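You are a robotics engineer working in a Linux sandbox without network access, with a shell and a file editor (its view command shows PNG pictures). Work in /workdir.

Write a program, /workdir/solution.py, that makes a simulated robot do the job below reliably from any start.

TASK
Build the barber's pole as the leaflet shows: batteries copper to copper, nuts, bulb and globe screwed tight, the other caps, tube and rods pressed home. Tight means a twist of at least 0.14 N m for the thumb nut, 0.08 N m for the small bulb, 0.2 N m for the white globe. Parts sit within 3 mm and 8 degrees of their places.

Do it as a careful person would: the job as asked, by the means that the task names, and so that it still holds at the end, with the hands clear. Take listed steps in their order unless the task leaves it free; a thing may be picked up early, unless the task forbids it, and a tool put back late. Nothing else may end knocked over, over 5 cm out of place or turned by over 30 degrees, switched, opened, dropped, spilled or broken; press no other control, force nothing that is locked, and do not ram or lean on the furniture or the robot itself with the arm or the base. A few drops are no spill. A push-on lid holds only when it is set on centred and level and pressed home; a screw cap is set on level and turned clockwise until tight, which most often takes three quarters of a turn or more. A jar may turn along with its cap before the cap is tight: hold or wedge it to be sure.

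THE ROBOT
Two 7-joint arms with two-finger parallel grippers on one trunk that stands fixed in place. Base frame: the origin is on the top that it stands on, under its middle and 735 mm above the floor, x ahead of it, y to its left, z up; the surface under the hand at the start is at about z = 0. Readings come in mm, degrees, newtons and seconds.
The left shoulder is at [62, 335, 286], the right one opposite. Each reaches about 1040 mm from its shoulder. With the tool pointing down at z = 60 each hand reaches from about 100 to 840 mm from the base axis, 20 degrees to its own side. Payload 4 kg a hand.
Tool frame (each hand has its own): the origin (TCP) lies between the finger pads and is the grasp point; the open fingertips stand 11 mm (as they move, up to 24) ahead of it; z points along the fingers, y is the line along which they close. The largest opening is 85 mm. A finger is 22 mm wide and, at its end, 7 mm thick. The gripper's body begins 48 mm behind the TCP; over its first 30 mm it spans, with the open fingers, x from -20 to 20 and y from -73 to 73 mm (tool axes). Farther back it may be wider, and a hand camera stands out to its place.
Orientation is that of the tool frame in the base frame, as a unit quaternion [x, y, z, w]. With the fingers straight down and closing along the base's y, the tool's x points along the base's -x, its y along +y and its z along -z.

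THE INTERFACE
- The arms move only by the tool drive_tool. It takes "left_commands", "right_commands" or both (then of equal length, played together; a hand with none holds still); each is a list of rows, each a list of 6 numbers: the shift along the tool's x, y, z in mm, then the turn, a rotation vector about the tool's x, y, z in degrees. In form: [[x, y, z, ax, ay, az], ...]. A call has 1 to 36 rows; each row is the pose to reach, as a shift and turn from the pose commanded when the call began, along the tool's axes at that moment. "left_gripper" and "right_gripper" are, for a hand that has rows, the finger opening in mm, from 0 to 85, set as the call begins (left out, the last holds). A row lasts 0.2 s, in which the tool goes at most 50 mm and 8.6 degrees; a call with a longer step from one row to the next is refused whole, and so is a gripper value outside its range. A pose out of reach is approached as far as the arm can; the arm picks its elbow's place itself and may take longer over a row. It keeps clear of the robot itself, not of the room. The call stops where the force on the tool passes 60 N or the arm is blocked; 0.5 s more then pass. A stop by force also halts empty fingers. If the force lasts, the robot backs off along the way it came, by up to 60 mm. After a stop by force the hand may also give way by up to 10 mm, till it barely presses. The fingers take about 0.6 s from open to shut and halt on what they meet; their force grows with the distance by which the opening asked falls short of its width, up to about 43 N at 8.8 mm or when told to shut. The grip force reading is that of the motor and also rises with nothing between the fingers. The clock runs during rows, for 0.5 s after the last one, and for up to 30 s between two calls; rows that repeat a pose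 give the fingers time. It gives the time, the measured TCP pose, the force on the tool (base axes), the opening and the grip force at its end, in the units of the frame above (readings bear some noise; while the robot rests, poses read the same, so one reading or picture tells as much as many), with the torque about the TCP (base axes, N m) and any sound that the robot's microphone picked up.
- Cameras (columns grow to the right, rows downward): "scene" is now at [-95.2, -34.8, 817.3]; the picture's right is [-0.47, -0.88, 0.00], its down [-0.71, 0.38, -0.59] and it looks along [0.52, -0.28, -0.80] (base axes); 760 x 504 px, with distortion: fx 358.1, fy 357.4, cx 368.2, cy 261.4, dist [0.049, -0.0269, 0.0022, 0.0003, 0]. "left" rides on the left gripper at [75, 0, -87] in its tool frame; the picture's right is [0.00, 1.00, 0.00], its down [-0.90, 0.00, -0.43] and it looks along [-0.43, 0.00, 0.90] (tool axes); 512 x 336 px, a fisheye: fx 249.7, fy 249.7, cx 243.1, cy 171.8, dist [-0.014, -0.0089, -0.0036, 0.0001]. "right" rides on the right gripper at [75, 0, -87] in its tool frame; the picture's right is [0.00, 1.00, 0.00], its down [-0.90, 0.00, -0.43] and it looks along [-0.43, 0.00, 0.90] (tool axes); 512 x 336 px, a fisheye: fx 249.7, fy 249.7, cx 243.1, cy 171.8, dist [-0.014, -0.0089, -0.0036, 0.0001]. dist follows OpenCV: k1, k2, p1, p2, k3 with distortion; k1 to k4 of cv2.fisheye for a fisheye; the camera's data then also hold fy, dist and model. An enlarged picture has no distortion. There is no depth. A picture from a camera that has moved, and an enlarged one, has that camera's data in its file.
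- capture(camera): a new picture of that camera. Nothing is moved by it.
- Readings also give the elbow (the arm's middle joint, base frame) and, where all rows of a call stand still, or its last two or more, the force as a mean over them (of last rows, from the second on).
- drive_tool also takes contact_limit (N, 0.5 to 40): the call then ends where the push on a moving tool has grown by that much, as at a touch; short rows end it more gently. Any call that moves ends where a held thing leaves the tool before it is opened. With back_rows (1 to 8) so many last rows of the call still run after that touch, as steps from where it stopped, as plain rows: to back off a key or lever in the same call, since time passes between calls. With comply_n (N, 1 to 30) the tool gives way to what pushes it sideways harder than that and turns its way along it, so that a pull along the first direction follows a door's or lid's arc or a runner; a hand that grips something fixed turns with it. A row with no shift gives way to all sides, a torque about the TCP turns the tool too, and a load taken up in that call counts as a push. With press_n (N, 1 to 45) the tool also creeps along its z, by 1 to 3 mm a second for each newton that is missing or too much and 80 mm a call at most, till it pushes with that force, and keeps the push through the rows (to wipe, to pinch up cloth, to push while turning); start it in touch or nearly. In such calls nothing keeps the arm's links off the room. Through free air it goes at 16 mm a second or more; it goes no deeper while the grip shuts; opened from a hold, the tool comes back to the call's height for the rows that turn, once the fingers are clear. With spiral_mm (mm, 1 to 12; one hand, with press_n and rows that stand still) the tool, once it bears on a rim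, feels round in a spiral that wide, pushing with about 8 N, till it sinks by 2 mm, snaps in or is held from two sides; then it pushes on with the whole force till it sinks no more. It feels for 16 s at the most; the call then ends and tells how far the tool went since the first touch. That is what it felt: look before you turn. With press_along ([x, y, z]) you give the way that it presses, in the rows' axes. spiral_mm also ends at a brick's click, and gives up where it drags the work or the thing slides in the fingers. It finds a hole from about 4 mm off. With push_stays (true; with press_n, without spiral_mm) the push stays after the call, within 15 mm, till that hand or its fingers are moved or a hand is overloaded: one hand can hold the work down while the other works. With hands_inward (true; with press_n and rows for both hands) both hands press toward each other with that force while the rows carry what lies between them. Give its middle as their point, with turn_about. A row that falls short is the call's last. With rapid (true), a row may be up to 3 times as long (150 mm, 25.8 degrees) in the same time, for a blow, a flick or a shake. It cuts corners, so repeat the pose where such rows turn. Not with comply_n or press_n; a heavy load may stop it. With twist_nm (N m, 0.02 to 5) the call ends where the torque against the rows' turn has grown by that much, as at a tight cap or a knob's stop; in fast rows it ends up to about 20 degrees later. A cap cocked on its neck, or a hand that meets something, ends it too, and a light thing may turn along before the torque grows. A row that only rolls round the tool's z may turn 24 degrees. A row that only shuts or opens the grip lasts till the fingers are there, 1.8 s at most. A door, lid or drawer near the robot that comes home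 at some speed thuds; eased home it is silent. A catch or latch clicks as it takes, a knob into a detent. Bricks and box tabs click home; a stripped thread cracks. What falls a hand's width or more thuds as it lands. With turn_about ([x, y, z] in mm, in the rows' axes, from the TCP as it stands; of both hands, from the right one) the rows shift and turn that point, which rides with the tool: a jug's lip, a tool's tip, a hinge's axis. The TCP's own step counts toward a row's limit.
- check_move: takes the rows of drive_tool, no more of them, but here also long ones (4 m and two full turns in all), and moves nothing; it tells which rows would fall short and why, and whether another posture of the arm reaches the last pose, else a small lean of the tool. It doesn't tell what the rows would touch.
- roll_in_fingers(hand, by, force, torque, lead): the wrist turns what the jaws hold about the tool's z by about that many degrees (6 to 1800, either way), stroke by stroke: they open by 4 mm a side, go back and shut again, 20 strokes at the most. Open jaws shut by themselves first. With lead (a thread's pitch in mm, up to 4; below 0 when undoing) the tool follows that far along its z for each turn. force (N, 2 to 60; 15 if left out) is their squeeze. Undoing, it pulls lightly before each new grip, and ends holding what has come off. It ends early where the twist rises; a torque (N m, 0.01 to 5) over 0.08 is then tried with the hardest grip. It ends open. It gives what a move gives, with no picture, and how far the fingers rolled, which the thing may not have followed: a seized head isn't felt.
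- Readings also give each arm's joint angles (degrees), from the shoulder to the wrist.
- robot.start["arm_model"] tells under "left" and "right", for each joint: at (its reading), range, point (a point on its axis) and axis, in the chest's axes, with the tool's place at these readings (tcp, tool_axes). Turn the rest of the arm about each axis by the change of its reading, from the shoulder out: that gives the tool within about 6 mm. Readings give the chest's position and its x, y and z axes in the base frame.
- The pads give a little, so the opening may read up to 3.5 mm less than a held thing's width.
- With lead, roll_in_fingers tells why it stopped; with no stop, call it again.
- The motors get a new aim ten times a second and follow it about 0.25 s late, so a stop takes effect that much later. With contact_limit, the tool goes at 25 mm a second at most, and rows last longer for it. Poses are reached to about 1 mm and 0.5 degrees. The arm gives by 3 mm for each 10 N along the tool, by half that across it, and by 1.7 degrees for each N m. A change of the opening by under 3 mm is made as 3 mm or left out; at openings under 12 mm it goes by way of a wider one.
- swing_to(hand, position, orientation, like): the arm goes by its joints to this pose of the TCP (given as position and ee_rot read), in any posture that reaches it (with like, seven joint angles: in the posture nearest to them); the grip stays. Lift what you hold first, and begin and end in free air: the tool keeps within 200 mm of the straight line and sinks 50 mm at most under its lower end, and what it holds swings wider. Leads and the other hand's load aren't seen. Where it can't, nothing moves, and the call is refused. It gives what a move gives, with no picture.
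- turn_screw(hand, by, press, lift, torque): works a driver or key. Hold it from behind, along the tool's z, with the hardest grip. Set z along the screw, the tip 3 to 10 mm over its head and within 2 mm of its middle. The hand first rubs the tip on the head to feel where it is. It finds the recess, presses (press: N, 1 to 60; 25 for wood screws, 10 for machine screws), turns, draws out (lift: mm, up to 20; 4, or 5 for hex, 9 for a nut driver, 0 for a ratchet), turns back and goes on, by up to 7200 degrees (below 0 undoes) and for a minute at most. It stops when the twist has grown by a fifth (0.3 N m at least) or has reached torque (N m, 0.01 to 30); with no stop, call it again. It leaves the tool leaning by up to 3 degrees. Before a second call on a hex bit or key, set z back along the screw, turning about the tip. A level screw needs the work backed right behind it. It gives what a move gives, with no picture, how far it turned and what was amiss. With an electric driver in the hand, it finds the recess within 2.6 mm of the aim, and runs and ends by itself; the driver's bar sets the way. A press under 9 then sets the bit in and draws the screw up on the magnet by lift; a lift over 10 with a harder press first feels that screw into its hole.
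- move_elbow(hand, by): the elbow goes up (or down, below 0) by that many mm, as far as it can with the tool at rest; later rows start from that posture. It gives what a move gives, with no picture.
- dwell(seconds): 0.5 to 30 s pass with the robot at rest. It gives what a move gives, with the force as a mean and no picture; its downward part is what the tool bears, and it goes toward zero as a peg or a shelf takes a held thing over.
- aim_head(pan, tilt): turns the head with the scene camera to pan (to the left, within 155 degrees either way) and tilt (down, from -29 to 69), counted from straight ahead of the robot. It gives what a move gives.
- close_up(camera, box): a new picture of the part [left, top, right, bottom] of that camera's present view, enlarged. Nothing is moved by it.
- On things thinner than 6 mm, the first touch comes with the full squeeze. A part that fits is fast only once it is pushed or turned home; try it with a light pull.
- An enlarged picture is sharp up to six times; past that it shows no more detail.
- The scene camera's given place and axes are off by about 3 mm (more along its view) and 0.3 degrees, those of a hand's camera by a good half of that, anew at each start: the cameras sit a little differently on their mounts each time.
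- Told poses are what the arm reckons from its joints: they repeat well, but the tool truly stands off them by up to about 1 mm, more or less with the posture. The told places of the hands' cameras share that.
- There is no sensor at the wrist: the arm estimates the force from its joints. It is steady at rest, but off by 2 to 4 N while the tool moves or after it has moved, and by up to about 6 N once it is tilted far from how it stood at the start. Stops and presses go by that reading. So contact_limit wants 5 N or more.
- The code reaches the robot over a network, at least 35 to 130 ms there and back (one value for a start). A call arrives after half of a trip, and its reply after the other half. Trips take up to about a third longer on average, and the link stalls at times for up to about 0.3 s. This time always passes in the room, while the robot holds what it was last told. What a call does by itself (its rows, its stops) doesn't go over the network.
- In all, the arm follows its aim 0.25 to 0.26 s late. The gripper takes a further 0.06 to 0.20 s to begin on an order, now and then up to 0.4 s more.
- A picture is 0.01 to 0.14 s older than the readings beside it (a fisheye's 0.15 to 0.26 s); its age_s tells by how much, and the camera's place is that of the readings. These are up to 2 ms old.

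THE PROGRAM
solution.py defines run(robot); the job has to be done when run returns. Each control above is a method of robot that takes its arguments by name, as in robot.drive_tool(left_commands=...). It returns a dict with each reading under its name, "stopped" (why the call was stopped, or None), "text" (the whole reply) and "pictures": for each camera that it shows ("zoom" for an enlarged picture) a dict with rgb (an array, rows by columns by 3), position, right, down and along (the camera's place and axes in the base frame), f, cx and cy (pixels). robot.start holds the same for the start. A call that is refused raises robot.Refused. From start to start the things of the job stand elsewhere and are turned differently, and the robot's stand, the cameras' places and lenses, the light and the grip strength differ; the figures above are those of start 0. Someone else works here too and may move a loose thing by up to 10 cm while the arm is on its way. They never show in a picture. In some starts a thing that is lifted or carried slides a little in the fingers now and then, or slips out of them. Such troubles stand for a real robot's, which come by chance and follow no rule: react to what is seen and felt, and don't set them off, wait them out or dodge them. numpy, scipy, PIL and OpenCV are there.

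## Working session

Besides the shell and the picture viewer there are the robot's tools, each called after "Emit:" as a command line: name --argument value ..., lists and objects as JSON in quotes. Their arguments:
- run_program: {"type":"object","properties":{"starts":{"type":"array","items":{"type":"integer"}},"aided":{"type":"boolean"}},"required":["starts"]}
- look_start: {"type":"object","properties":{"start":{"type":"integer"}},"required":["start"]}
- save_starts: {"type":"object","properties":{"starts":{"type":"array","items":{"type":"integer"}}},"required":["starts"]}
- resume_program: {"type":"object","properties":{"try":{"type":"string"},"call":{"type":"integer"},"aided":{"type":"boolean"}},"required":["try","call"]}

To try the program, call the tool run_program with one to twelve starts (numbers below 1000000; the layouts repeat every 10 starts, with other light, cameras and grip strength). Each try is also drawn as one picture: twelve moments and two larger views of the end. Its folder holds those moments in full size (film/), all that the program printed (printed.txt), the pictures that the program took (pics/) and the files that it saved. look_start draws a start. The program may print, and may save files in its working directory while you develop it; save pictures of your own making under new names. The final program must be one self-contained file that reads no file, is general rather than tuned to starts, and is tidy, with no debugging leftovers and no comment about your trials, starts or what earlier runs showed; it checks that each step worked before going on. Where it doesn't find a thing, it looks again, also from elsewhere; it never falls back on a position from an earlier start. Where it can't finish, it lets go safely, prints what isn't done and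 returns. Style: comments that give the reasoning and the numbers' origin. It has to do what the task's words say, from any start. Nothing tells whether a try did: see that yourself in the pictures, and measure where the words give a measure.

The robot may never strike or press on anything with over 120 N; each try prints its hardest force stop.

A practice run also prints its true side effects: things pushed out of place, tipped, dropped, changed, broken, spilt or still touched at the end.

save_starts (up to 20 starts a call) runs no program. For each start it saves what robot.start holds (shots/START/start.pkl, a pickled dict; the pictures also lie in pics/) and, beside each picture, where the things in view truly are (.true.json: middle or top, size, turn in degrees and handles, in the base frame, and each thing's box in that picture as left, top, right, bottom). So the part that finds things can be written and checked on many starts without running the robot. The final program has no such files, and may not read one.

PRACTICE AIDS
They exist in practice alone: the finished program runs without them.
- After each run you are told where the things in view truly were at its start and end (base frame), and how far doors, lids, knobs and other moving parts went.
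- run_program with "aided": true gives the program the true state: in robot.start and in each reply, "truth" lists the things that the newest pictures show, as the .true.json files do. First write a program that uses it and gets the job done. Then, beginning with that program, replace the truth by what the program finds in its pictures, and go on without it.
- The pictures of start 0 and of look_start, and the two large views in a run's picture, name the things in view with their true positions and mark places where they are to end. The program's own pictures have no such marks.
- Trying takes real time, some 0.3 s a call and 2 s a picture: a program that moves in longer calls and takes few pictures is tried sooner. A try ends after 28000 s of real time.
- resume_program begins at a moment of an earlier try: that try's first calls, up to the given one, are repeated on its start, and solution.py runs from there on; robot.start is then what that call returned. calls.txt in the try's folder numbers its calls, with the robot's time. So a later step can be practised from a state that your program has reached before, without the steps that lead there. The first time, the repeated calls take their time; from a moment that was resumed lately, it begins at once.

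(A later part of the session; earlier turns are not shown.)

```bash
cd /workdir; cat src/a_base.py src/b_arm.py src/c_shapes.py
```

```text
"""Builds the barber's pole from its kit with the right arm.

Lengths are mm, angles degrees, forces N.  A pose is a 4 x 4 matrix in the base frame.
Every part has its own frame: the origin under its middle, z up as it stands on the table.
"""
import contextlib
import copy
import itertools
import math

import cv2
import numpy as np
from scipy.optimize import least_squares
from scipy.spatial.transform import Rotation


class Trouble(Exception):
    """A step did not work out."""


# ----------------------------------------------------------------------------- poses

def shift(x=0.0, y=0.0, z=0.0):
    T = np.eye(4)
    T[:3, 3] = x, y, z
    return T


def turn(x=0.0, y=0.0, z=0.0):
    """A pose that only turns, by this rotation vector."""
    T = np.eye(4)
    T[:3, :3] = Rotation.from_rotvec([x, y, z], degrees=True).as_matrix()
    return T


def upright(x, y, z=0.0, yaw=0.0):
    return shift(x, y, z) @ turn(z=yaw)


def carry(T, points):
    return np.asarray(points, float) @ T[:3, :3].T + T[:3, 3]


def rotvec(T):
    return Rotation.from_matrix(T[:3, :3]).as_rotvec(degrees=True)


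def yaw_of(T):
    return math.degrees(math.atan2(T[1, 0], T[0, 0]))


def wrap(angle, period=360.0):
    return (angle + period / 2) % period - period / 2


def apart(A, B):
    """Distance between two poses, seen from above."""
    return float(np.linalg.norm(A[:2, 3] - B[:2, 3]))


inv = np.linalg.inv
DOWN = turn(y=180)      # fingers straight down, the hand camera looking along the base's x


# ----------------------------------------------------------------------------- the arm

SHOULDER = np.array([62.0, -335.0, 286.0])
WRIST_BACK = 310.0      # TCP to the wrist's bend, from arm_model
ARM_SPAN = 735.0        # upper arm and forearm, from arm_model
CAMERA_PITCH = 25.5     # the hand camera looks inward by asin(0.43)
CAMERA = shift(75, 0, -87) @ turn(y=-CAMERA_PITCH) @ turn(z=90)     # its axes: right, down, along


def bearing(T):
    """Direction from the shoulder to the wrist of a tool pose."""
    wrist = carry(T, [0, 0, -WRIST_BACK]) - SHOULDER
    return math.degrees(math.atan2(wrist[1], wrist[0]))


def tilt_and_yaw(T):
    """Splits a tool pose into a level rotation vector that leans it, and its yaw."""
    axis = np.cross([0, 0, -1.0], T[:3, 2])
    sine = np.linalg.norm(axis)
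    tilt = axis / max(sine, 1e-9) * math.degrees(math.atan2(sine, -T[2, 2]))
    return tilt, yaw_of(turn(*-tilt) @ T @ DOWN)


def level(T):
    """The tool's pose without its lean."""
    return upright(*T[:3, 3], tilt_and_yaw(T)[1]) @ DOWN


def wrist_roll(T):
    """About what the last joint reads at this pose: with the elbow up it is the yaw counted
    from the arm's bearing, less 170 degrees."""
    return wrap(tilt_and_yaw(T)[1] - bearing(T) - 170)


def forearm(T):
    """The forearm's direction with the elbow up.  It is 314 mm long, the upper arm 421 mm, and it
    dips under the line to the wrist by the angle of their triangle."""
    to_wrist = carry(T, [0, 0, -WRIST_BACK]) - SHOULDER
    span = np.linalg.norm(to_wrist)
    slope = math.asin(to_wrist[2] / span) - math.acos((span ** 2 + 314 ** 2 - 421 ** 2) / (2 * span * 314))
    return np.r_[to_wrist[:2] / np.linalg.norm(to_wrist[:2]) * math.cos(slope), math.sin(slope)]


def elbow_ahead(T):
    """How far the raised elbow stands out from the shoulder toward the wrist, seen from above."""
    return float(np.linalg.norm((carry(T, [0, 0, -WRIST_BACK]) - SHOULDER)[:2]) - 314 * np.linalg.norm(forearm(T)[:2]))


def reachable(T, spare=1.0):
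    """Whether the arm takes this pose with its elbow up, off the wall behind the shoulder, and its
    joints off their ends.  Poses to work at keep the whole spare; poses on the way may use it up."""
    span = np.linalg.norm(carry(T, [0, 0, -WRIST_BACK]) - SHOULDER)
    return (230 + 15 * spare < span < ARM_SPAN - 4 - 10 * spare and abs(wrist_roll(T)) <= 160 - 15 * spare
            and elbow_ahead(T) > 70 * spare - 115
            and math.degrees(math.acos(forearm(T) @ T[:3, 2])) < 115 - 5 * spare)      # the wrist bends 117 at most


def limber(T, spare):
    """As reachable, for poses that lean far over: there the wrist must not be near straight, nor
    bent upward, and the last joint's angle is reckoned in full."""
    if not reachable(T, spare):
        return False
    along = forearm(T)
    x, y, z = along @ T[:3, :3]
    return T[2, 2] < -0.95 or (z < 0.93 - 0.03 * spare and (T[:3, 2] - z * along)[2] < 0.2 - 0.1 * spare
                               and abs(wrap(math.degrees(math.atan2(y, x)) + 10)) < 155 - 15 * spare)


def tip_reach(opening):
    """How far the fingertips stand ahead of the TCP: they swing on links of 57 mm."""
    return math.sqrt(57.15 ** 2 - (opening / 2 - 4.9) ** 2) - 32.0


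def line(start, goal, step):
    """Poses from start to goal, gentle at both ends.  The yaw goes the way round that the
    last joint allows."""
    tilt0, yaw0 = tilt_and_yaw(start)
    tilt1, yaw1 = tilt_and_yaw(goal)
    about = wrist_roll(goal) - wrist_roll(start) + bearing(goal) - bearing(start)
    swing = about + wrap(yaw1 - yaw0 - about)
    way = goal[:3, 3] - start[:3, 3]
    rows = max(np.linalg.norm(way) / step, math.hypot(swing, np.linalg.norm(tilt1 - tilt0)) / 8)
    speeds = np.ones(1 if rows < 0.3 else math.ceil(rows + 1))
    speeds[[0, -1]] = 0.5
    return [shift(*(start[:3, 3] + s * way)) @ turn(*(tilt0 + s * (tilt1 - tilt0)))
            @ turn(z=yaw0 + s * swing) @ DOWN for s in np.cumsum(speeds) / speeds.sum()]


def rows_from(start, poses):
    return [np.r_[T[:3, 3], rotvec(T)].tolist() for T in inv(start) @ np.array(poses)]


def camera_at(point, yaw, lean=0.0):
    """The tool pose that puts the hand camera at this point."""
    tool = turn(z=yaw) @ DOWN @ turn(y=lean)
    return shift(*(point - (tool @ CAMERA)[:3, 3])) @ tool


class Arm:
    """The right arm, moved by poses in the base frame."""

    def __init__(self, robot):
        self.robot = robot
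        self.now = robot.start
        self.aim = self.pose            # the pose last commanded, from which rows count
        self.snaps = self.pops = 0      # how often a push fit has been heard going in, and coming out

    def call(self, name, **arguments):
        try:
            self.now = getattr(self.robot, name)(**arguments)
        except self.robot.Refused as refusal:
            raise Trouble(f"the robot refused a move: {refusal}")
        self.aim = self.pose
        heard = str(self.now.get("heard"))
        self.snaps += heard.count("snap")
        self.pops += heard.count("pop")
        if 'pop' in heard or 'crack' in heard or 'thud' in heard: log('   HEARD', heard, '#%d' % self.robot.n)
        return self.now["stopped"]

    def pose_of(self, hand):
        T = shift(*self.now[hand + "_position"])
        T[:3, :3] = Rotation.from_quat(self.now[hand + "_ee_rot"]).as_matrix()
        return T

    @property
    def pose(self):
        return self.pose_of("right")

    @property
    def opening(self):
        return self.now["right_grip_width"]

    @property
    def force(self):
        return np.array(self.now["right_contact_force"])

    @property
    def twist(self):
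        return self.now["right_ft_torque"][2]

    def play(self, poses, grip=None, **options):
        """One call through these poses.  Returns why it was stopped, or None."""
        if grip is not None:
            options["right_gripper"] = float(np.clip(grip, 0, 85))
        stopped = self.call("drive_tool", right_commands=rows_from(self.aim, poses), **options)
        if not stopped and "press_n" not in options and "comply_n" not in options:
            # The arm ends 0.3 mm off its aim at random, and the aim that rows add up to drifts
            # as much: the middle of the two is the best guess.
            off = inv(poses[-1]) @ self.pose
            if np.linalg.norm(off[:3, 3]) < 3:
                self.aim = poses[-1] @ shift(*off[:3, 3] / 2) @ turn(*rotvec(off) / 2)
        return stopped

    def go(self, *goals, step=45.0, grip=None, settle=False, **options):
        """Straight lines through the goals.  Returns why it was stopped, or None.  A picture needs
        the arm settled: it is 0.25 s old, and the arm then still stood up to 1.6 mm off."""
        poses, at = [], self.aim
        for goal in goals:
            poses += line(at, goal, step)
            at = goal
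        poses += [at] * 3 * settle
        while poses:
            count = 1 + len(list(itertools.takewhile(self.in_one_call, poses[1:36])))
            stopped = self.play(poses[:count], grip=grip, **options)
            if stopped:
                return stopped
            poses, grip = poses[count:], None
            if poses:       # the arm has stopped a little off the line: rejoin it
                self.lift_elbow()
                poses = line(self.aim, poses[0], step) + poses[1:]
        return None

    def in_one_call(self, T):
        """A row turns by less than half a turn.  And close to the shoulder the elbow swings out by
        nearly as much as the bearing changes: from 45 degrees on, it can meet the wall."""
        return (np.linalg.norm(rotvec(inv(self.aim) @ T)) < 165
                and (elbow_ahead(T) > 60 or abs(bearing(T) - bearing(self.aim)) < 18))

    def roll(self, angle, grip=None, pitch=0.0, step=13):
        """Turns about the tool's axis, clockwise as seen from above, following a thread of this pitch.
        The last joint does 14 degrees a row; if asked for more, the whole arm swings round."""
        angles, options = np.linspace(0, angle, math.ceil(abs(angle) / step) + 1)[1:].tolist(), {}
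        if grip is not None:
            angles, options["right_gripper"] = [0] * 3 + angles, grip       # time for the fingers
        return self.call("drive_tool", right_commands=[[0, 0, pitch * a / 360, 0, 0, a] for a in angles + [angle] * 2], **options)

    def drag(self, **options):
        """Turns on by 72 degrees.  Returns the mean twist, as one reading on the move scatters by 0.06 N m."""
        readings = []
        for _ in range(8):
            self.call("drive_tool", right_commands=[[0, 0, 0, 0, 0, 9]], **options)
            readings.append(self.twist)
        return np.mean(readings)

    def wind(self, angle, width):
        """Grips a thing of this width firmly, turns it slowly, and lets go.  Returns the twist that it
        held: the reading is off by up to 0.15 N m, but its drop as the fingers open is good to 0.03."""
        self.fingers(width - 10)
        self.roll(angle, step=2)
        loaded = self.twist
        top(self, 'wound %d' % angle)
        self.fingers(width + 9)
        top(self, '  held %.2f' % (loaded - self.twist))
        return loaded - self.twist

    def pushing(self, force):
        """The options for a push straight down.  The arm gives outward by 0.05 mm for each newton,
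        an eighth of what it gives upward, so the push is aimed that much toward the shoulder."""
        inward = (SHOULDER - self.aim[:3, 3])[:2]
        way = np.r_[0.12 * inward / np.linalg.norm(inward), -1]
        return {"press_n": force, "press_along": (way @ self.aim[:3, :3]).tolist()}

    def lift_elbow(self):
        """Brings the elbow back over the line from the shoulder to the wrist, if it has drifted."""
        wrist, elbow = carry(self.pose, [0, 0, -WRIST_BACK]) - SHOULDER, self.now["right_elbow"] - SHOULDER
        if abs(np.cross(wrist, elbow)[2]) > 60 * np.linalg.norm(wrist[:2]):
            jl(self, 'before')
            if self.call("move_elbow", hand="right", by=300):
                print("The elbow met something.")
            jl(self, 'lifted')

    def swing(self, goal):
        """Goes by the joints to this pose, into the elbow-up posture that all planning assumes."""
        like = [bearing(goal), 15, 0, 72, 0, 70, wrist_roll(goal)]
        return self.call("swing_to", hand="right", position=goal[:3, 3].tolist(), like=like,
                         orientation=Rotation.from_matrix(goal[:3, :3]).as_quat().tolist())

    def fingers(self, opening):
        self.play([self.aim], grip=opening)
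        return self.opening



class LeftArm:
    """The left arm only steadies the pole.  Its hand lies level, one finger over the other, and its
    station is the wrist's bearing and reach from the shoulder, its height, and the fingers' heading."""

    SHOULDER = SHOULDER * [1, -1, 0]
    PARKED = np.array([55.0, 350, 250, 55])

    def __init__(self, arm):
        self.arm, self.station = arm, self.PARKED

    def pose_at(self, station):
        azimuth, reach, z, heading = station
        wrist = self.SHOULDER + carry(turn(z=azimuth), [reach, 0, z])
        return upright(*wrist, heading) @ shift(x=WRIST_BACK) @ turn(y=90) @ turn(z=90)

    def station_at(self, point, heading, short):
        """The station that has the TCP this far short of the point."""
        x, y, z = point - carry(turn(z=heading), [WRIST_BACK + short, 0, 0]) - self.SHOULDER
        return np.array([math.degrees(math.atan2(y, x)), math.hypot(x, y), z, heading])

    def play(self, poses, **options):
        return self.arm.call("drive_tool", left_commands=rows_from(self.arm.pose_of("left"), poses), **options)

    def set_out(self):
        """Goes straight across to its own side, with the last joint turned away from its end,
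        and there takes up the level posture."""
        start, parked = self.arm.pose_of("left"), self.pose_at(self.PARKED)
        way = np.array([330, 720, 380]) - start[:3, 3]
        self.play([shift(*(s * way)) @ start @ turn(z=-70 * s) for s in np.linspace(0, 1, 25)[1:]])
        self.arm.call("swing_to", hand="left", position=parked[:3, 3].tolist(), like=[-55, 50, 0, 127, 0, -88, -90],
                      orientation=Rotation.from_matrix(parked[:3, :3]).as_quat().tolist())

    def go(self, goal, step=40.0, **options):
        """Sweeps round the shoulder to a station.  Returns why it was stopped, or None."""
        way = goal - self.station
        length = np.linalg.norm(way[1:3]) + math.radians(abs(way[0]) * 400 + abs(way[3]) * WRIST_BACK)
        shares = np.linspace(0, 1, math.ceil(length / step) + 2)[1:]
        for part in np.array_split(shares, math.ceil(len(shares) / 34)):
            poses = [self.pose_at(self.station + s * way) for s in part]
            stopped = self.play(poses + poses[-1:], **options)
            if stopped:
                break
        self.station = self.station_at(self.arm.pose_of("left")[:3, 3], self.station[3] + part[-1] * way[3], 0)
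        return stopped

    def fingers(self, opening):
        self.arm.call("drive_tool", left_commands=[[0] * 6], left_gripper=opening)
        return self.arm.now["left_grip_width"]

# ----------------------------------------------------------------------------- shapes

class Body:
    def moved(self, by):
        body = copy.copy(self)
        body.at, body.middle = by @ self.at, carry(by, self.middle)
        return body


class Lathe(Body):
    """A turned body.  The profile is a closed line of (radius, height) that runs out along
    the underside, up the outside and back in."""

    def __init__(self, profile, at=None):
        self.profile = np.array(profile, float)
        self.at = np.eye(4) if at is None else at
        self.low = self.profile[:, 1].min()
        self.middle = carry(self.at, [0, 0, self.profile[:, 1].mean()])
        cells = np.round((self.profile - [0, self.low]) * 8).astype(np.int32) + 1
        self.section = cv2.fillPoly(np.zeros(cells.max(0)[::-1] + 2, np.uint8), [cells], 1)

    def inside(self, points):
        local = carry(inv(self.at), points)
        rows, columns = self.section.shape
        row = np.clip((local[..., 2] - self.low) * 8 + 1.5, 0, rows - 1).astype(int)
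        column = np.minimum(np.hypot(local[..., 0], local[..., 1]) * 8 + 1.5, columns - 1).astype(int)
        return self.section[row, column] > 0

    def surface(self, spacing):
        """Points all over it."""
        rings = np.vstack([np.linspace(a, b, math.ceil(np.linalg.norm(b - a) / spacing), endpoint=False)
                           for a, b in zip(self.profile, np.roll(self.profile, -1, 0))])
        return carry(self.at, [(r * math.cos(a), r * math.sin(a), z) for r, z in rings
                               for a in np.linspace(0, 2 * np.pi, math.ceil(6.3 * r / spacing) + 3, endpoint=False)])

    def edges(self, eye, spacing):
        """Points and directions of its corners and of its outline as seen from the eye."""
        eye = carry(inv(self.at), eye)
        sides = np.roll(self.profile, -1, 0) - self.profile
        normals = sides[:, ::-1] * [1, -1] / np.linalg.norm(sides, axis=1)[:, None]
        found = []
        for (r, z), side, normal, before in zip(self.profile, sides, normals, np.roll(normals, 1, 0)):
            if r > 0:
                angle = np.linspace(0, 2 * np.pi, int(np.clip(6.3 * r / spacing, 12, 90)), endpoint=False)
                c, s = np.cos(angle), np.sin(angle)
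                sight = np.c_[eye[0] * c + eye[1] * s - r, np.full(len(c), eye[2] - z)]
                front, front_before = sight @ normal > 0, sight @ before > 0
                sharp = normal @ before < 0.87      # a bend under 30 degrees shows no line
                shown = (front != front_before) | (sharp & front)
                found.append(np.c_[r * c, r * s, z + 0 * c, -s, c, 0 * c][shown])
            lean = normal[0] * math.hypot(eye[0], eye[1])
            grazing = (normal[0] * r - normal[1] * (eye[2] - z)) / lean if lean > 1e-6 else 2
            if abs(grazing) < 1:
                count = int(np.clip(np.linalg.norm(side) / spacing, 1, 30))
                along = [r, z] + np.outer((np.arange(count) + 0.5) / count, side)
                for sign in (-1, 1):
                    angle = math.atan2(eye[1], eye[0]) + sign * math.acos(grazing)
                    lift = np.array([[math.cos(angle), math.sin(angle), 0], [0, 0, 1]])
                    found.append(np.c_[along @ lift, np.tile(side @ lift, (count, 1))])
        found = np.vstack(found)
        return carry(self.at, found[:, :3]), found[:, 3:] @ self.at[:3, :3].T


class Block(Body):
    """A box, given by two opposite corners."""

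    def __init__(self, low, high, at=None):
        self.corners = np.array([low, high], float)
        self.at = np.eye(4) if at is None else at
        self.middle = carry(self.at, self.corners.mean(axis=0))

    def inside(self, points):
        local = carry(inv(self.at), points)
        return np.all((local > self.corners[0]) & (local < self.corners[1]), axis=-1)

    def surface(self, spacing):
        ticks = [np.linspace(low, high, math.ceil((high - low) / spacing) + 1) for low, high in self.corners.T]
        return carry(self.at, list(itertools.product(*ticks)))

    def edges(self, eye, spacing):
        eye = carry(inv(self.at), eye)
        front = [eye < self.corners[0], eye > self.corners[1]]
        found = [np.zeros((0, 6))]
        for axis, i, j in itertools.product(range(3), (0, 1), (0, 1)):
            a, b = (axis + 1) % 3, (axis + 2) % 3
            low, high = self.corners[:, axis]
            if front[i][a] or front[j][b]:
                count = int(np.clip((high - low) / spacing, 1, 30))
                edge = np.zeros((count, 6))
                edge[:, axis] = low + (high - low) * (np.arange(count) + 1) / (count + 1)
                edge[:, a], edge[:, b], edge[:, 3 + axis] = self.corners[i, a], self.corners[j, b], 1
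                found.append(edge)
        found = np.vstack(found)
        return carry(self.at, found[:, :3]), found[:, 3:] @ self.at[:3, :3].T


def post(radius, low, high, x=0.0, y=0.0, bore=0.0):
    return Lathe([(bore, low), (radius, low), (radius, high), (bore, high)], shift(x, y))


def hidden(points, eye, bodies):
    """Which points lie behind one of the bodies.  The first 1.5 mm of a ray are left out, as
    it sets out from a surface; its steps grow, since only near things are thin."""
    toward = eye - points
    toward /= np.linalg.norm(toward, axis=1)[:, None]
    rays = points[:, None] + toward[:, None] * np.geomspace(1.5, 120, 40)[:, None]
    behind = np.zeros(len(points), bool)
    for body in bodies:
        behind |= body.inside(rays).any(axis=1)
    return behind


def seen_edges(bodies, eye, spacing, screens=()):
    """The edges of the bodies that neither they nor the screens hide from the eye."""
    points, directions = map(np.vstack, zip(*(body.edges(eye, spacing) for body in bodies)))
    directions /= np.linalg.norm(directions, axis=1)[:, None]
    # Set out from just beside the edge, on either side: an outline is hidden on one side only.
    beside = np.cross(directions, eye - points)
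    beside *= 0.3 / (np.linalg.norm(beside, axis=1)[:, None] + 1e-9)
    everything = list(bodies) + list(screens)
    shown = ~(hidden(points + beside, eye, everything) & hidden(points - beside, eye, everything))
    return points[shown], directions[shown]
```

```bash
cd /workdir; cat src/d_parts.py src/f_eyes.py
```

```text
# ----------------------------------------------------------------------------- the kit
# Shapes were measured in enlarged pictures of the parts, to about 0.3 mm.

def band(inner, outer, z):
    """Points that cover a ring."""
    return np.array([(r * math.cos(a), r * math.sin(a), z) for r in np.linspace(inner, outer, 3)
                     for a in np.linspace(0, 2 * np.pi, 20, endpoint=False)])


def strip(x0, x1, y0, y1, z):
    return np.array([(x, y, z) for x in np.linspace(x0, x1, 8) for y in np.linspace(y0, y1, 4)])


class Part:
    """bodies: its shape, the main body first.  level: the height of its plainest outline from
    above.  patches: its colours.  period: the turn after which it looks the same (0: any).
    rest: how high it stands over the table as laid out, in the wooden rack given."""

    def __init__(self, name, bodies, level, patches, period=0, rest=0.0, rack=None, is_round=True):
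        self.name, self.bodies, self.level, self.patches = name, bodies, level, patches
        self.period, self.rest, self.round = period, rest, is_round
        self.rack = rack.surface(9) - [0, 0, rest] if rack else np.zeros((0, 3))
        self.kind, self.tilt, self.lie = self, 0.0, np.eye(4)
        points, directions = seen_edges(bodies[:1] if is_round else bodies, np.array([0, 0, 2000.0]), 1.5)
        near = (abs(points[:, 2] - level) < 14) & (abs(directions[:, 2]) < 0.5)
        self.outline = points[near], directions[near]
        self.radius = np.hypot(*points[:, :2].T).max()
        self.cloud = np.vstack([body.surface(9) for body in bodies])
        self.box = self.cloud.min(axis=0), self.cloud.max(axis=0)
        self.height = self.box[1][2]
        self.top = bodies           # what shows of it in the fingers
        self.room = 22 if self.height > 100 else 14     # left under it: a long part can slide that far and stay held
        rolls = len(bodies) == 1 and isinstance(bodies[0], Lathe) and not is_round
        self.slopes = ["ay"] if rolls else ["ax", "ay"] if self.height < 100 else []    # how it may lean on something


class Toppled(Part):
    """A part of that kind as it lies after a fall: spun about its axis, then tilted over toward x.
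    Its frame is on the table, under the point of its axis that is middle from its bottom.  width:
    its width there.  grip: where on its axis it is taken to be stood up, if not there.  ribbed:
    it shows lines along its axis, which tell its heading better than its squat outline."""

    def __init__(self, kind, tilt, middle, width, colour, spin=0, grip=None, period=360, ribbed=False):
        lie = turn(y=tilt) @ turn(z=spin) @ shift(z=-middle)
        cloud = carry(lie, kind.cloud)
        axis, top = -cloud[:, 2].min(), np.ptp(cloud[:, 2])
        lie = shift(z=axis) @ lie
        if tilt == 180:
            level, period, patch = top, 0, band(0.28 * width, 0.4 * width, top)
        else:
            level, patch = axis, strip(0.6 * cloud[:, 0].min(), 0.6 * cloud[:, 0].max(), -width / 4, width / 4, axis + 0.4 * width)
        super().__init__(kind.name, [body.moved(lie) for body in kind.bodies], level, [(colour, patch)], period, is_round=not period)
        self.kind, self.tilt, self.lie, self.width = kind, tilt, lie, width
        self.axis, self.grip = axis, carry(lie, [0, 0, grip or middle])
        self.reverse = shift(x=self.box[0][0] + self.box[1][0]) @ turn(z=180)       # end for end
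        if ribbed:
            self.outline = np.vstack([self.outline[0], patch]), np.vstack([self.outline[1], np.tile([1, 0, 0], (len(patch), 1))])


STUD_X, BAY_Y, SOCKET_XY, PIN_Y, SLOT_Y = 64.0, 42.0, 32.5, 64.0, -65.0
FLOOR_Z, DECK_Z = 12.0, 32.7        # the tops of the foot's plate and of the cover
CORNERS = [(x * SOCKET_XY, y * SOCKET_XY) for x, y in ((1, 1), (-1, 1), (-1, -1), (1, -1))]

FOOT = Part("iron foot", [Lathe([(0, 0), (88, 0), (88, 10), (86, FLOOR_Z), (0, FLOOR_Z)])]
            + [Lathe([(0, 12), (7, 12), (7, 42), (3, 42), (3, 57.5), (2, 59), (0, 59)], shift(x)) for x in (-STUD_X, STUD_X)]
            + [Block((x - 1.3, y - 7, 12), (x + 1.3, y + 7, 29.5)) for x in (-27, 27) for y in (-BAY_Y, BAY_Y)],
            12, [("dark", band(20, 80, 12))], period=180)
COVER = Part("red cover", [Lathe([(5.6, 30), (85, 0), (85, 28), (84, 31), (81, DECK_Z), (26, DECK_Z), (26, 46),
                                  (23, 46), (23, DECK_Z), (5.6, DECK_Z)])]
             + [post(8.3, DECK_Z, 42, x, y, bore=5.2) for x, y in CORNERS]
             + [post(3.8, DECK_Z - 0.1, DECK_Z + 0.1, x) for x in (-STUD_X, STUD_X)] + [post(2.1, DECK_Z, 42, 0, PIN_Y)]
             + [Block((-21.5, SLOT_Y + y - 1.15, DECK_Z), (21.5, SLOT_Y + y + 1.15, 42)) for y in (-5, 5)]
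             + [Block((x - 1.5, SLOT_Y - 3.1, DECK_Z), (x + 1.5, SLOT_Y + 3.1, 42)) for x in (-20.2, 20.2)],
             DECK_Z, [("red", band(56, 78, DECK_Z))], period=360)
BATTERY = Part("battery", [Lathe([(0, -25), (12, -25), (12.9, -24), (12.9, 8.5), (13, 8.5), (13, 22.5), (12, 23.5), (3, 23.5), (3, 25), (0, 25)], shift(z=13) @ turn(y=90))], 13,
               [("blue", strip(-20, 4, -9, 9, 20)), ("copper", strip(12, 21, -9, 9, 20))], period=360,
               rest=6, rack=Block((-34, -23, 0), (34, 23, 9)), is_round=False)
MOTOR = Part("motor", [Lathe([(0, 12), (16.5, 12), (16.5, 21.5), (16, 22), (5, 22), (5, 24), (3, 24), (3, 46.5), (2, 48), (0, 48)]),
                       Block((-19.8, -16.8, 0.6), (19.8, 16.8, 11.4))],
             22, [("grey", band(7, 14, 22))], period=180)
NUT = Part("thumb nut", [post(10.5, 0, 14, bore=3.4)], 14, [("brass gleam", band(5.5, 8.5, 14)), ("hole", band(0, 0.8, 14))])
KNOB = Part("switch cap", [Lathe([(0, 0), (9.5, 0), (9.5, 15), (8.6, 16), (0, 16)])], 15, [("dark", band(0, 7, 16)), ("wood", band(17, 19, 0))])
DISC = Part("drive disc", [Lathe([(0, 0), (21.5, 0), (21.5, 4), (18.6, 4), (18.6, 8), (16.6, 10), (8, 10), (8, 29), (7.3, 30), (0, 30)])], 4,
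            [("dark", band(3, 16, 12))])
DRUM = Part("striped drum", [post(21.2, 0, 140, bore=19)], 140, [("white", band(19.7, 20.3, 140))])
TUBE = Part("clear tube", [post(29.4, 0, 160, bore=26.7)], 160, [("glass", band(27.8, 28.7, 160))])
ROD = Part("guard rod", [Lathe([(0, 0), (5, 0), (5, 160), (3.5, 160), (3.5, 169), (1.5, 172), (0, 172)])], 160,
           [("steel", band(1, 4, 163)), ("wood", band(10, 13, 160))], rest=6, rack=post(45, 0, 32))
ROD.top = [Lathe([(0, 150), (5, 150), *ROD.bodies[0].profile[2:]])]
TUBE.top = [post(29.4, 110, 160, bore=26.7)]        # lower down, its wall bends the view
PLATE = Part("blue top plate", [Lathe([(0, 0), (26.5, 0), (26.5, 7), (56, 7), (56, 10.5), (55, 12), (25.5, 12), (25.5, 23.5), (18.3, 23.5), (18.3, 32.3),
                                       (13.5, 32.3), (13.5, 12), (0, 12)])]
             + [post(4.3, 11.9, 12.1, x, y) for x, y in CORNERS], 12, [("blue", band(32, 52, 12))], period=90)
HOLDER = Part("lamp holder", [Lathe([(0, 0), (13, 0), (13, 20.7), (12.8, 21), (13, 21.3), (13, 32), (12.4, 32.8), (7.1, 32.8), (7.1, 21.5), (0, 21.5)])],
              32, [("white", band(8.5, 11.5, 33))])
BULB = Part("bulb", [Lathe([(0, 0), (3.7, 0), (6.5, 3), (6.5, 13.3), (7.5, 13.3), (11.5, 20.5), (11.5, 35), (10.3, 37.7), (4, 43.8), (0, 43.8)])], 33,
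            [("yellow", band(1, 9, 40))], rest=3, rack=post(19, 0, 16))
GLOBE = Part("white globe", [Lathe([(0, 0), (22.7, 0)] + [(30.1 * math.cos(a), 31 + 30.1 * math.sin(a)) for a in np.radians(np.arange(-41, 86, 14))]
                                   + [(3, 61.1), (3, 67.5), (2.1, 69), (0, 69)])], 31, [("white", band(10, 22, 52))])
FINIAL = Part("brass finial", [Lathe([(0, 0), (7, 0), (7, 7.5), (5, 10.5), (8.9, 15), (8.9, 19.5), (1, 27.8), (0, 27.8)])], 19,
              [("brass", band(1, 7, 22))])
SIGN = Part("sign", [Block((inset - 29.7, -2.5 - inset / 50, 10 + inset), (29.7 - inset, 2.5 + inset / 50, 40 - inset))
                     for inset in (0, 0.9, 2.6)] + [Block((-18, -2.4, 0), (18, 2.4, 10))],      # the board, its red border, the tab
            40, [("white", strip(-26, 26, -0.8, 0.8, 40)), ("wood", band(38, 42, 20))],
            period=180, rest=5.5, rack=Block((-30, -20, 0), (30, 20, 16)), is_round=False)
SIGN.top = SIGN.bodies[:3]

KIT = {FOOT: 1, BATTERY: 2, MOTOR: 1, COVER: 1, NUT: 2, KNOB: 1, DISC: 1, DRUM: 1, TUBE: 1, ROD: 4,
       PLATE: 1, HOLDER: 1, BULB: 1, GLOBE: 1, FINIAL: 1, SIGN: 1}

# The ways in which parts come to rest.  The drum and the tube are stood up by their upper ends,
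# where their walls miss the palm.
TOPPLED = [
    Toppled(MOTOR, 90, 11, 39.6, "grey", spin=90), Toppled(MOTOR, 108, 11, 33.4, "grey"),
    Toppled(NUT, 90, 7, 20.7, "brass gleam", period=180, ribbed=True), Toppled(NUT, 180, 7, 20.7, "brass gleam"),
    Toppled(KNOB, 90, 8, 19.3, "dark", period=180, ribbed=True), Toppled(KNOB, 180, 8, 19.3, "dark"),
    Toppled(DISC, 118, 3, 43, "dark"),
    Toppled(DRUM, 90, 70, 42, "red white blue", grip=115, period=180),
    Toppled(TUBE, 90, 80, 58.8, "glass wood", grip=135, period=180), Toppled(TUBE, 180, 140, 58.8, "glass wood"),
    Toppled(ROD, 90, 84, 10, "steel"),
    Toppled(HOLDER, 90, 16, 26, "white"), Toppled(HOLDER, 180, 16, 26, "white"),
    Toppled(BULB, 90, 26, 23, "yellow"),
    Toppled(FINIAL, 83, 15, 17.8, "brass"),
    Toppled(SIGN, 90, 23, 60, "white", spin=90),
]
UPSIDE_DOWN = {part.kind: part for part in TOPPLED if part.tilt == 180}


class Hold:
    """How a part is taken.  tips: the height on the part down to which the fingertips go.
    width: the part's width there.  yaws: the tool's yaws on the part (None: any).  squeeze:
    by how much the fingers are told to shut past the width (None: all the way).  aside: how
    far from the middle of the pads it lies.  along: where on the part's x axis."""

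    def __init__(self, tips, width, yaws=None, squeeze=None, spare=14.0, aside=0.0, along=0.0):
        self.tips, self.width, self.yaws, self.squeeze, self.aside, self.along = tips, width, yaws, squeeze, aside, along
        self.shut = 0.0 if squeeze is None else width - squeeze
        self.open = width + spare


HOLDS = {
    BATTERY: Hold(5, 25.8, (0, 180), spare=10),         # the other battery lies 26 mm off
    MOTOR: Hold(13, 33, (90, 270)),                     # the fingers stay clear of the batteries
    COVER: Hold(DECK_Z + 2, 52, (0, 90, 180, 270)),     # by its ring, between the sockets
    NUT: Hold(2.5, 20.5),
    KNOB: Hold(3, 19.5),
    DISC: Hold(14, 16),                                 # the fingertips stay over the cover's ring
    DRUM: Hold(108, 42, squeeze=4),                     # card
    TUBE: Hold(128, 58.8),
    ROD: Hold(133, 10, spare=10, aside=-4),             # aside, as the fingers pass close by the tube
    PLATE: Hold(14, 51, (0, 90, 180, 270)),             # by its lower boss, between the rods' tips
    HOLDER: Hold(23, 26),                               # the rest of it goes into the plate
    BULB: Hold(19, 23),
    GLOBE: Hold(19, 60, spare=16),
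    FINIAL: Hold(7, 17.8),
    SIGN: Hold(20, 60, (90, 270), spare=12),
}
HOLDS.update({part: Hold(max(part.axis - 9, 1), part.width, None if part.round else (0, 180), HOLDS[part.kind].squeeze)
              for part in TOPPLED})


def holds_of(part):
    """The usual hold, and others for a part that has rolled up to something: a long one nearer
    to its ends, a short one end to end."""
    hold, (low, high) = HOLDS[part], (corner[0] for corner in part.box)
    if part.round or not (part.tilt or part is BATTERY):
        return [hold]
    if high - low > 100:
        return [hold] + [Hold(hold.tips, hold.width, hold.yaws, hold.squeeze, along=share * high) for share in (0.35, -0.35, 0.65, -0.65)]
    return [hold, Hold(hold.tips, high - low, (90, 270), spare=10, along=(low + high) / 2)]


PUSH_FITS = KNOB, DISC, TUBE, ROD, PLATE, HOLDER, FINIAL


class Seat:
    """Where a part goes: at place on its support.  rim: how high over its place it stands if it
    misses.  clear: how high it has to be brought in.  rests: how high it stands before it is
    pressed or turned.  thread: its pitch, the turns that it takes, and the twist in N m to which
    it is tightened.  marks: what the place is found by, if not by the support's own shape."""

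    def __init__(self, part, support, place, rim, clear=0.0, rests=0.0, thread=None, marks=None):
        self.part, self.support, self.place, self.thread = part, support, place, thread
        self.rim, self.clear, self.marks = rim, max(rim, clear), marks
        self.on_top = support in (PLATE, HOLDER, GLOBE)
        self.feels = part in (BATTERY, MOTOR, COVER, NUT, KNOB, DISC)
        self.rests = rests or (thread[0] * thread[1] if thread else 1.0 if part in PUSH_FITS else 0.0)


CAGE = [post(29.4, DECK_Z + 150, DECK_Z + 160, bore=26.7)] + [
    Lathe(ROD.bodies[0].profile, shift(x, y, DECK_Z)) for x, y in CORNERS]

# The leaflet's steps.  The bay at +y has its copper contact at +x, and so has a battery its copper end.
SEATS = [
    *(Seat(BATTERY, FOOT, turn(z=yaw) @ shift(0, BAY_Y, FLOOR_Z), 18) for yaw in (180, 0)),
    Seat(MOTOR, FOOT, shift(z=FLOOR_Z), 7),
    Seat(COVER, FOOT, shift(z=13.3), 17, clear=47, marks=FOOT.bodies[1:3]),
    *(Seat(NUT, FOOT, shift(x, 0, 46), 13, thread=(1.0, 6.05, 0.2), marks=[stud])
      for x, stud in zip((-STUD_X, STUD_X), FOOT.bodies[1:3])),
    Seat(KNOB, COVER, shift(0, PIN_Y, DECK_Z), 10, marks=COVER.bodies[7:8]),
    Seat(DISC, MOTOR, shift(z=39), 9, marks=MOTOR.bodies[:1]),
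    Seat(DRUM, DISC, shift(z=4), 6, clear=26, marks=DISC.bodies),
    Seat(TUBE, COVER, shift(z=DECK_Z), 14, clear=150),
    *(Seat(ROD, COVER, shift(x, y, DECK_Z), 10) for x, y in CORNERS),
    Seat(PLATE, COVER, shift(z=DECK_Z + 153), 12, clear=19, marks=CAGE),
    Seat(HOLDER, PLATE, shift(z=12), 21, rests=13),
    Seat(BULB, HOLDER, shift(z=20.5), 13, thread=(2.5, 3.0, 0.11), marks=HOLDER.bodies),
    Seat(GLOBE, PLATE, shift(z=24), 9, clear=55, thread=(3.0, 2.0, 0.23)),
    Seat(FINIAL, GLOBE, shift(z=61), 8, marks=GLOBE.bodies),
    Seat(SIGN, COVER, shift(0, SLOT_Y, DECK_Z), 10),
]

class Eyes:
    """The right hand's camera."""

    def __init__(self, arm):
        self.arm = arm
        self.lens = arm.robot.start["pictures"]["right"]
        self.mount = CAMERA     # its pose in the tool's frame
        self.offsets = []

    def picture(self, point, half):
        """An enlargement that shows half mm to either side of the point."""
        x, y, z = carry(inv(self.arm.pose @ CAMERA), point)
        # The fisheye's pixels go by the angle from its axis; its distortion is too small to matter here.
        aside = math.hypot(x, y) + 1e-9
        u, v = np.array([self.lens["cx"], self.lens["cy"]]) + self.lens["f"] * math.atan2(aside, z) / aside * np.array([x, y])
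        w = max(self.lens["f"] * math.atan2(half, math.hypot(aside, z)), 30)
        rows, columns = self.lens["rgb"].shape[:2]
        u, v = np.clip(u, w / 2, columns - w / 2), np.clip(v, w / 2, rows - w / 2)
        box = [max(u - w, 0), max(v - w, 0), min(u + w, columns - 1), min(v + w, rows - 1)]
        picture = self.arm.robot.close_up(camera="right", box=[int(round(edge)) for edge in box])["pictures"]["zoom"]
        return View(picture, self.tool_at(picture), self.mount, self.arm.opening)

    def tool_at(self, picture):
        """The tool's pose at a picture.  The camera's told axes have a digit more than the tool's,
        but stand off them by a fixed turn in the base frame, which no error of its mount can stand
        for: the mean over all pictures takes that out."""
        tool = self.arm.pose
        axes = np.c_[picture["right"], picture["down"], picture["along"]] @ CAMERA[:3, :3].T
        self.offsets.append(Rotation.from_matrix(axes @ tool[:3, :3].T).as_rotvec(degrees=True))
        tool[:3, :3] = turn(*(self.offsets[-1] - np.mean(self.offsets, axis=0)))[:3, :3] @ tool[:3, :3]
        return tool
```

```bash
cd /workdir; cat src/e_vision.py
```

```text
# ----------------------------------------------------------------------------- seeing

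# Colours as ranges of: brightness, red over green, blue over green.  All are logarithms,
# counted from the table's wood in the same picture, which takes out exposure and tint.
COLOURS = {
    "wood": ((-0.45, 0.35), (-0.08, 0.10), (-0.14, 0.10)),
    "dark": ((-9.0, -0.25), (-0.50, -0.05), (0.15, 0.75)),
    "hole": ((-9.0, -0.25), (-9.0, 9.0), (-9.0, 9.0)),
    "white": ((0.12, 9.0), (-0.45, -0.10), (0.13, 0.70)),
    "grey": ((-0.9, 9.0), (-0.55, -0.07), (0.13, 0.80)),
    "steel": ((-0.8, 9.0), (-0.40, 0.0), (0.09, 0.60)),
    "glass": ((-0.5, 0.4), (-0.30, 0.03), (0.02, 0.50)),
    "red": ((-9.0, 0.30), (0.18, 9.0), (0.15, 9.0)),
    "blue": ((-9.0, 0.35), (-9.0, -0.28), (0.55, 9.0)),
    "copper": ((-1.2, 0.55), (0.13, 1.0), (-1.2, 0.10)),
    "brass": ((-0.9, 9.0), (-0.30, 0.22), (-9.0, -0.13)),
    "yellow": ((0.15, 9.0), (-0.35, -0.09), (-0.45, 0.13)),
    "gleam": ((0.2, 9.0), (-0.35, -0.08), (-0.45, 0.27)),
}


def sample(image, uv):
    uv = np.asarray(uv, np.float32)
    flat = uv.reshape(-1, uv.shape[-2], 2)
    values = cv2.remap(image, flat[..., 0], flat[..., 1], cv2.INTER_LINEAR, borderMode=cv2.BORDER_REPLICATE)
    return values.reshape(uv.shape[:-1] + image.shape[2:])


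class View:
    """An enlarged picture, and where it was taken from."""

    def __init__(self, picture, tool, mount, opening):
        self.camera = tool @ mount
        self.focal, self.centre = picture["f"], np.array([picture["cx"], picture["cy"]])
        self.size = np.array(picture["rgb"].shape[1::-1])
        self.tool, self.opening = tool, opening
        self.rgb = picture["rgb"]
        rgb = cv2.GaussianBlur(picture["rgb"].astype(np.float32), (0, 0), 0.8)
        logs = np.log(rgb + 4)
        tones = np.dstack([logs[..., 1], logs[..., 0] - logs[..., 1], logs[..., 2] - logs[..., 1]])
        wood = tones[(abs(tones[..., 1] - 0.26) < 0.13) & (abs(tones[..., 2] + 0.44) < 0.16) & (logs[..., 1] > 4.2)]
        # With no table in the picture, take the wood as it usually comes out.
        self.tones = tones - (np.median(wood, axis=0) if len(wood) > 8000 else np.float32([4.95, 0.25, -0.41]))
        self.shades = np.log(rgb + 40)      # even grain in light and dark places
        around = cv2.GaussianBlur(rgb, (0, 0), 6) + 40      # a logarithm would push edges to their dark side
        self.slopes = [cv2.Sobel(rgb, -1, *order, ksize=3) / 8 / around for order in ((1, 0), (0, 1))]

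    @property
    def eye(self):
        return self.camera[:3, 3]

    def project(self, points, camera=None):
        local = carry(inv(self.camera if camera is None else camera), points)
        return self.centre + self.focal * local[..., :2] / np.maximum(local[..., 2:], 1)

    def holds(self, uv):
        return np.all((uv > 3) & (uv < self.size - 4), axis=-1)

    def pixel(self, point):
        """The size of a pixel at this point."""
        return carry(inv(self.camera), point)[2] / self.focal

    def fingers(self, frame):
        """The two fingers as blocks in the given frame: 22 mm wide, and thick toward their roots."""
        tool = inv(frame) @ self.tool
        return [Block((-12, self.opening / 2 + 0.6, -60), (12, self.opening / 2 + 16, tip_reach(self.opening) + 1),
                      tool @ turn(z=side)) for side in (0, 180)]

    def is_colour(self, names, uv):
        """How surely these pixels have one of the named colours (0 to 1)."""
        tones = sample(self.tones, uv)
        inside = [np.minimum(tones - low, high - tones).min(axis=-1)
                  for low, high in (np.float32(COLOURS[name]).T for name in names.split())]
        return np.clip(np.max(inside, axis=0) / 0.08 + 0.5, 0, 1)

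    def scan(self, points, directions, reach):
        """Looks across each expected edge, in half pixels up to reach to either side.  Gives the
        points' pixels, the directions across, the steps, and how steep and how clear an edge is there."""
        uv = self.project(points)
        along = self.project(points + 0.1 * directions) - uv
        along /= np.linalg.norm(along, axis=1)[:, None] + 1e-9
        across = along[:, ::-1] * [1, -1]
        steps = np.arange(-math.ceil(reach) - 0.5, math.ceil(reach) + 0.6, 0.5)
        line = uv[:, None] + across[:, None] * steps[:, None]
        gx, gy = (sample(slope, line) for slope in self.slopes)
        steep, askew = (np.linalg.norm(gx * d[:, None, :1] + gy * d[:, None, 1:], axis=2)
                        for d in np.float32([across, along]))
        edge = np.maximum(steep - 1.5 * askew, 0) * self.holds(line)
        edge[:, [0, -1]] = 0
        edge[:, 1:-1] *= (steep[:, 1:-1] >= steep[:, :-2]) & (steep[:, 1:-1] > steep[:, 2:])
        return uv, across, steps, steep, edge ** 2 / (edge ** 2 + FAINT ** 2)

    def trace(self, points, directions, reach):
        """The nearest clear edge to each expected one: its pixel, the direction across it, and
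        how clear it is (0 to 1)."""
        uv, across, steps, steep, clear = self.scan(points, directions, reach)
        best = np.argmax((clear * steep ** 0.25 * np.exp(-(steps / reach) ** 2))[:, 1:-1], axis=1) + 1
        row = np.arange(len(uv))
        a, b, c = (steep[row, best + k] for k in (-1, 0, 1))
        offset = steps[best] + 0.25 * np.clip((a - c) / np.minimum(a - 2 * b + c, -1e-9), -1, 1)
        return uv + across * offset[:, None], across, clear[row, best]


FAINT = 0.012       # change of shade per pixel at which an edge counts half: twice the grain


def moving(x=0.0, y=0.0, z=0.0, ax=0.0, ay=0.0, az=0.0):
    return shift(x, y, z) @ turn(ax, ay, az)


def misses(view, points, traced, camera=None):
    """How many pixels the points lie off their traced edges, weighted by how clear those are."""
    uv, across, clear = traced
    return np.sum((view.project(points, camera) - uv) * across, axis=1) * clear


def consensus(evidence, gains):
    """The motion, each of its shares from -1 to 1, that brings most points onto edges.  evidence
    has a row of cells for each point; gains tell by how many cells a full share moves the point.
    The range is halved again and again, and the most promising boxes are kept."""
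    rows, middle = np.arange(len(evidence)), evidence.shape[1] // 2
    corners = np.array(list(itertools.product((-1, 1), repeat=gains.shape[1])), np.float32)
    boxes, half, slack = np.zeros_like(corners[:1]), 1.0, 1
    while slack:
        half /= 2
        boxes = (boxes[:, None] + half * corners).reshape(-1, gains.shape[1])
        slack = int(half * np.median(abs(gains).sum(axis=1)))
        cells = np.clip(boxes @ np.float32(gains.T) + middle + 0.5, 0, 2 * middle).astype(int)
        promise = cv2.dilate(evidence, np.ones((1, 2 * slack + 1), np.uint8))[rows, cells].sum(axis=1)
        boxes = boxes[np.argsort(-promise)[:2400 // len(corners)]]
    return boxes[0]


def fit(view, bodies, pose, frame=None, screens=(), **free):
    """Moves the bodies from pose till their edges lie on the picture's.  free tells how far they
    may go along and about each axis of the frame (their own, if none is given), as in x=2, az=5.
    Returns the pose and the share of the edges that the picture bears out."""
    frame = pose if frame is None else frame
    inward, limits = inv(frame) @ pose, np.array(list(free.values()), float)

    def moved(shares):
        return frame @ moving(**dict(zip(free, shares * limits))) @ inward

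    def edges(at):
        points, directions = seen_edges(bodies, carry(inv(at), view.eye), max(4 * pixel, 0.8),
                                        list(screens) + view.fingers(at))
        return points, directions @ at[:3, :3].T

    pixel = view.pixel(carry(pose, bodies[0].middle))
    blur = max(0.8, 0.25 / pixel)       # in pixels: the shapes are right to about 0.25 mm
    points, directions = edges(pose)
    uv = view.project(carry(pose, points))
    if view.holds(uv).sum() < 12:
        return pose, 0.0
    flows = np.array([(view.project(carry(moved(step), points)) - view.project(carry(moved(-step), points))) / 2
                      for step in np.eye(len(free))])
    _, across, _, _, clear = view.scan(carry(pose, points), directions, np.linalg.norm(flows, axis=2).sum(axis=0).max() + 3)
    evidence = np.minimum(cv2.GaussianBlur(np.float32(clear), (0, 1), 2 * blur) * 5 * blur, 1)
    shares = consensus(evidence, 2 * (flows * across).sum(axis=2).T)

    points, directions = edges(moved(shares))
    if len(points) < 12:
        return pose, 0.0
    for span in (2.5 * blur, 2 * blur):
        traced = view.trace(carry(moved(shares), points), directions, span)
        shares = least_squares(lambda s: np.r_[misses(view, carry(moved(s), points), traced), 0.3 * (s - shares) * limits],
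                               np.float64(shares), loss="soft_l1", f_scale=0.6 * blur, max_nfev=5).x
    uv = view.project(carry(moved(shares), points))
    found, _, clear = view.trace(carry(moved(shares), points), directions, 2.5 * blur)
    borne = np.sum(clear * np.exp(-0.5 * (np.linalg.norm(found - uv, axis=1) / (1.3 * blur)) ** 2))
    return moved(shares), float(borne / max(view.holds(uv).sum(), 0.7 * len(points)))


def colour_match(view, part, pose):
    """How well the worst of the part's coloured patches shows at this pose (0 to 1)."""
    return min((float(view.is_colour(name, view.project(carry(pose, points))).mean())
                for name, points in part.patches), default=1.0)


def rough_places(view, part, centre, radius, count, rest):
    """Likely poses of a standing part near centre, best first.  The picture is laid flat at the
    height of the part's outline, and the outline and its colours are slid over it."""
    level = part.level + rest
    cell = max(view.pixel([*centre, level]), radius / 200, 0.5)
    rim = math.ceil((part.radius + 14) / cell)       # room for the patches of wood round it
    ticks = np.arange(-math.ceil(radius / cell) - rim, math.ceil(radius / cell) + rim + 1) * cell
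    x, y = np.meshgrid(centre[0] + ticks, centre[1] + ticks)
    uv = view.project(np.dstack([x, y, np.full_like(x, level)]))
    inside = view.holds(uv)
    flat = sample(cv2.GaussianBlur(view.shades, (0, 0), 0.4 * cell / view.pixel([*centre, level])), uv)
    gx, gy = (cv2.Sobel(flat, -1, *order, ksize=3) / 8 for order in ((1, 0), (0, 1)))
    # Twice the edges' angle, so that light-to-dark and dark-to-light count alike.
    weight = cv2.erode(np.float32(inside), None) / ((gx * gx + gy * gy).sum(axis=2) + (1.5 * FAINT) ** 2)
    layers = {name: view.is_colour(name, uv) * inside for name, _ in part.patches}
    layers.update(cos=(gx * gx - gy * gy).sum(axis=2) * weight, sin=2 * (gx * gy).sum(axis=2) * weight)
    layers = {name: cv2.GaussianBlur(np.float32(layer), (0, 0), 0.7) for name, layer in layers.items()}

    def gather(name, points, weights):
        kernel = np.zeros((2 * rim + 1, 2 * rim + 1), np.float32)
        cells = np.round(points[:, :2] / cell).astype(int) + rim
        np.add.at(kernel, (cells[:, 1], cells[:, 0]), weights / len(points))
        return cv2.matchTemplate(layers[name], kernel, cv2.TM_CCORR)

    points, directions = part.outline
    yaws = [0] if part.round else np.arange(0, part.period, 6)
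    scores = []
    for yaw in yaws:
        angle = 2 * (np.arctan2(directions[:, 1], directions[:, 0]) + math.radians(yaw + 90))
        turned = carry(turn(z=yaw), points)
        score = gather("cos", turned, np.cos(angle)) + gather("sin", turned, np.sin(angle))
        for name, patch in part.patches:
            score = score * (0.2 + 0.8 * gather(name, carry(turn(z=yaw), patch), 1))
        scores.append(score)
    best, places = np.max(scores, axis=0), []
    for _ in range(count):
        row, column = np.unravel_index(np.argmax(best), best.shape)
        if best[row, column] < 0.08:
            break
        yaw = yaws[np.argmax([score[row, column] for score in scores])]
        places.append(upright(x[0, column + rim], y[row + rim, 0], rest, yaw))
        cv2.circle(best, (int(column), int(row)), int(max(0.6 * part.radius, 8) / cell), 0, -1)
    return places


def best_yaw(view, part, pose):
    """Turns a round part till what stands on it lies on edges in the picture."""
    pixel = view.pixel(pose[:3, 3])
    points, directions = seen_edges(part.bodies[1:], np.array([0, 0, view.eye[2] - pose[2, 3]]), 3)
    tries = [pose @ turn(z=yaw) for yaw in np.arange(0, part.period, 1.5)]
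    return max(tries, key=lambda T: view.trace(carry(T, points), directions @ T[:3, :3].T, 1 / pixel)[2].sum())


def search(view, part, centre, radius, rest, count=4):
    """Where the part may stand, rest over the table and within radius of centre: (score from 0 to 1, pose), best first."""
    found, poses = [], rough_places(view, part, centre, radius, count, rest)
    if part.tilt and part.period == 360 and radius < 50:    # the ends differ too little for the rough search
        poses += [pose @ part.reverse for pose in poses]
    for pose in poses:
        if part.round:
            pose, score = fit(view, part.bodies[:1], pose, x=2.5, y=2.5)
        if part.round and part.period:
            pose = best_yaw(view, part, pose)
        if part.period:
            pose, score = fit(view, part.bodies, pose, x=2 if part.round else 4, y=2 if part.round else 4, az=3 if part.round else 7)
        found.append((score * (0.25 + 0.75 * colour_match(view, part, pose)), pose))
    return sorted(found, key=lambda entry: -entry[0])


def weigh(above, aside, part, pose, screens):
    """Holds a pose that was found from above against a view from the side: as it is, and as if the
    part were propped on something.  Returns the better as (score from 0 to 1, pose).  With its
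    greater freedom, a propped pose gains up to 0.07 by chance."""
    def score(at):
        edges = np.mean([fit(view, part.bodies, at, screens=screens, x=1.5, y=1.5)[1] for view in (above, aside)])
        return edges * (0.25 + 0.75 * colour_match(above, part, at))

    propped = pose
    for share in (1, 0.3, 0.15):
        middle = upright(*carry(propped, [0, 0, part.level]), yaw_of(propped))
        propped, _ = fit(aside, part.bodies, propped, middle, screens, x=3, z=share * (14 + part.radius / 4),
                         **dict.fromkeys(part.slopes, share * 24))
        propped, _ = fit(above, part.bodies, propped, middle, screens, x=4, y=4, **({"az": 4} if part.period else {}))
    sunk = carry(propped, part.cloud)[:, 2].min() < -4
    return max((score(pose), pose), (0 if sunk else score(propped) - 0.07, propped), key=lambda entry: entry[0])


def shoulder_shows(views, part, pose):
    """A lying rod mirrors its surroundings in even stripes, which break only where its tip begins.
    How much they differ between 6 mm before that place and 6 mm after it."""
    cuts = carry(pose, [[(x, y, part.axis) for y in np.linspace(-5, 5, 21)] for x in carry(part.lie, [(0, 0, 154), (0, 0, 166)])[:, 0]])
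    return sum(np.ptp(sample(view.shades, view.project(cuts)), axis=0).mean() for view in views)


def fit_mount(views, bodies, pose):
    """Where the camera truly sits on the hand, and where the bodies stand, from views all round.
    A view is good to 0.2 mm sideways, 0.5 mm in depth and 0.07 degrees, and the camera sits
    within about 1.3 mm and 0.17 degrees of its place on each axis."""
    def unpack(values):
        return CAMERA @ moving(*values[:6]), pose @ upright(*values[6:8], 0, values[8])

    def residuals(values):
        mount, placed = unpack(values)
        offs = [inv(placed) @ tool @ mount @ local for tool, local in seen]
        return np.r_[np.ravel([[*T[:3, 3] / (0.2, 0.2, 0.5), yaw_of(T) / 0.07] for T in offs]), values[:3] / 1.3, values[3:6] / 0.17]

    values = np.zeros(9)
    for reach in (6, 1.5):
        (mount, placed), seen = unpack(values), []
        for view in views:
            view.camera = view.tool @ mount
            found, score = fit(view, bodies, placed, x=reach, y=reach, z=reach, az=reach / 3)
            if score > 0.3:
                seen.append((view.tool, inv(view.camera) @ found))
        if len(seen) < 0.7 * len(views):
            raise Trouble("the foot does not show well enough to measure the camera by")
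        values = least_squares(residuals, values, loss="soft_l1", f_scale=2).x
        log(' mount fit', len(seen), 'rms %.2f' % np.sqrt(np.mean(residuals(values) ** 2)))
    return unpack(values)
```

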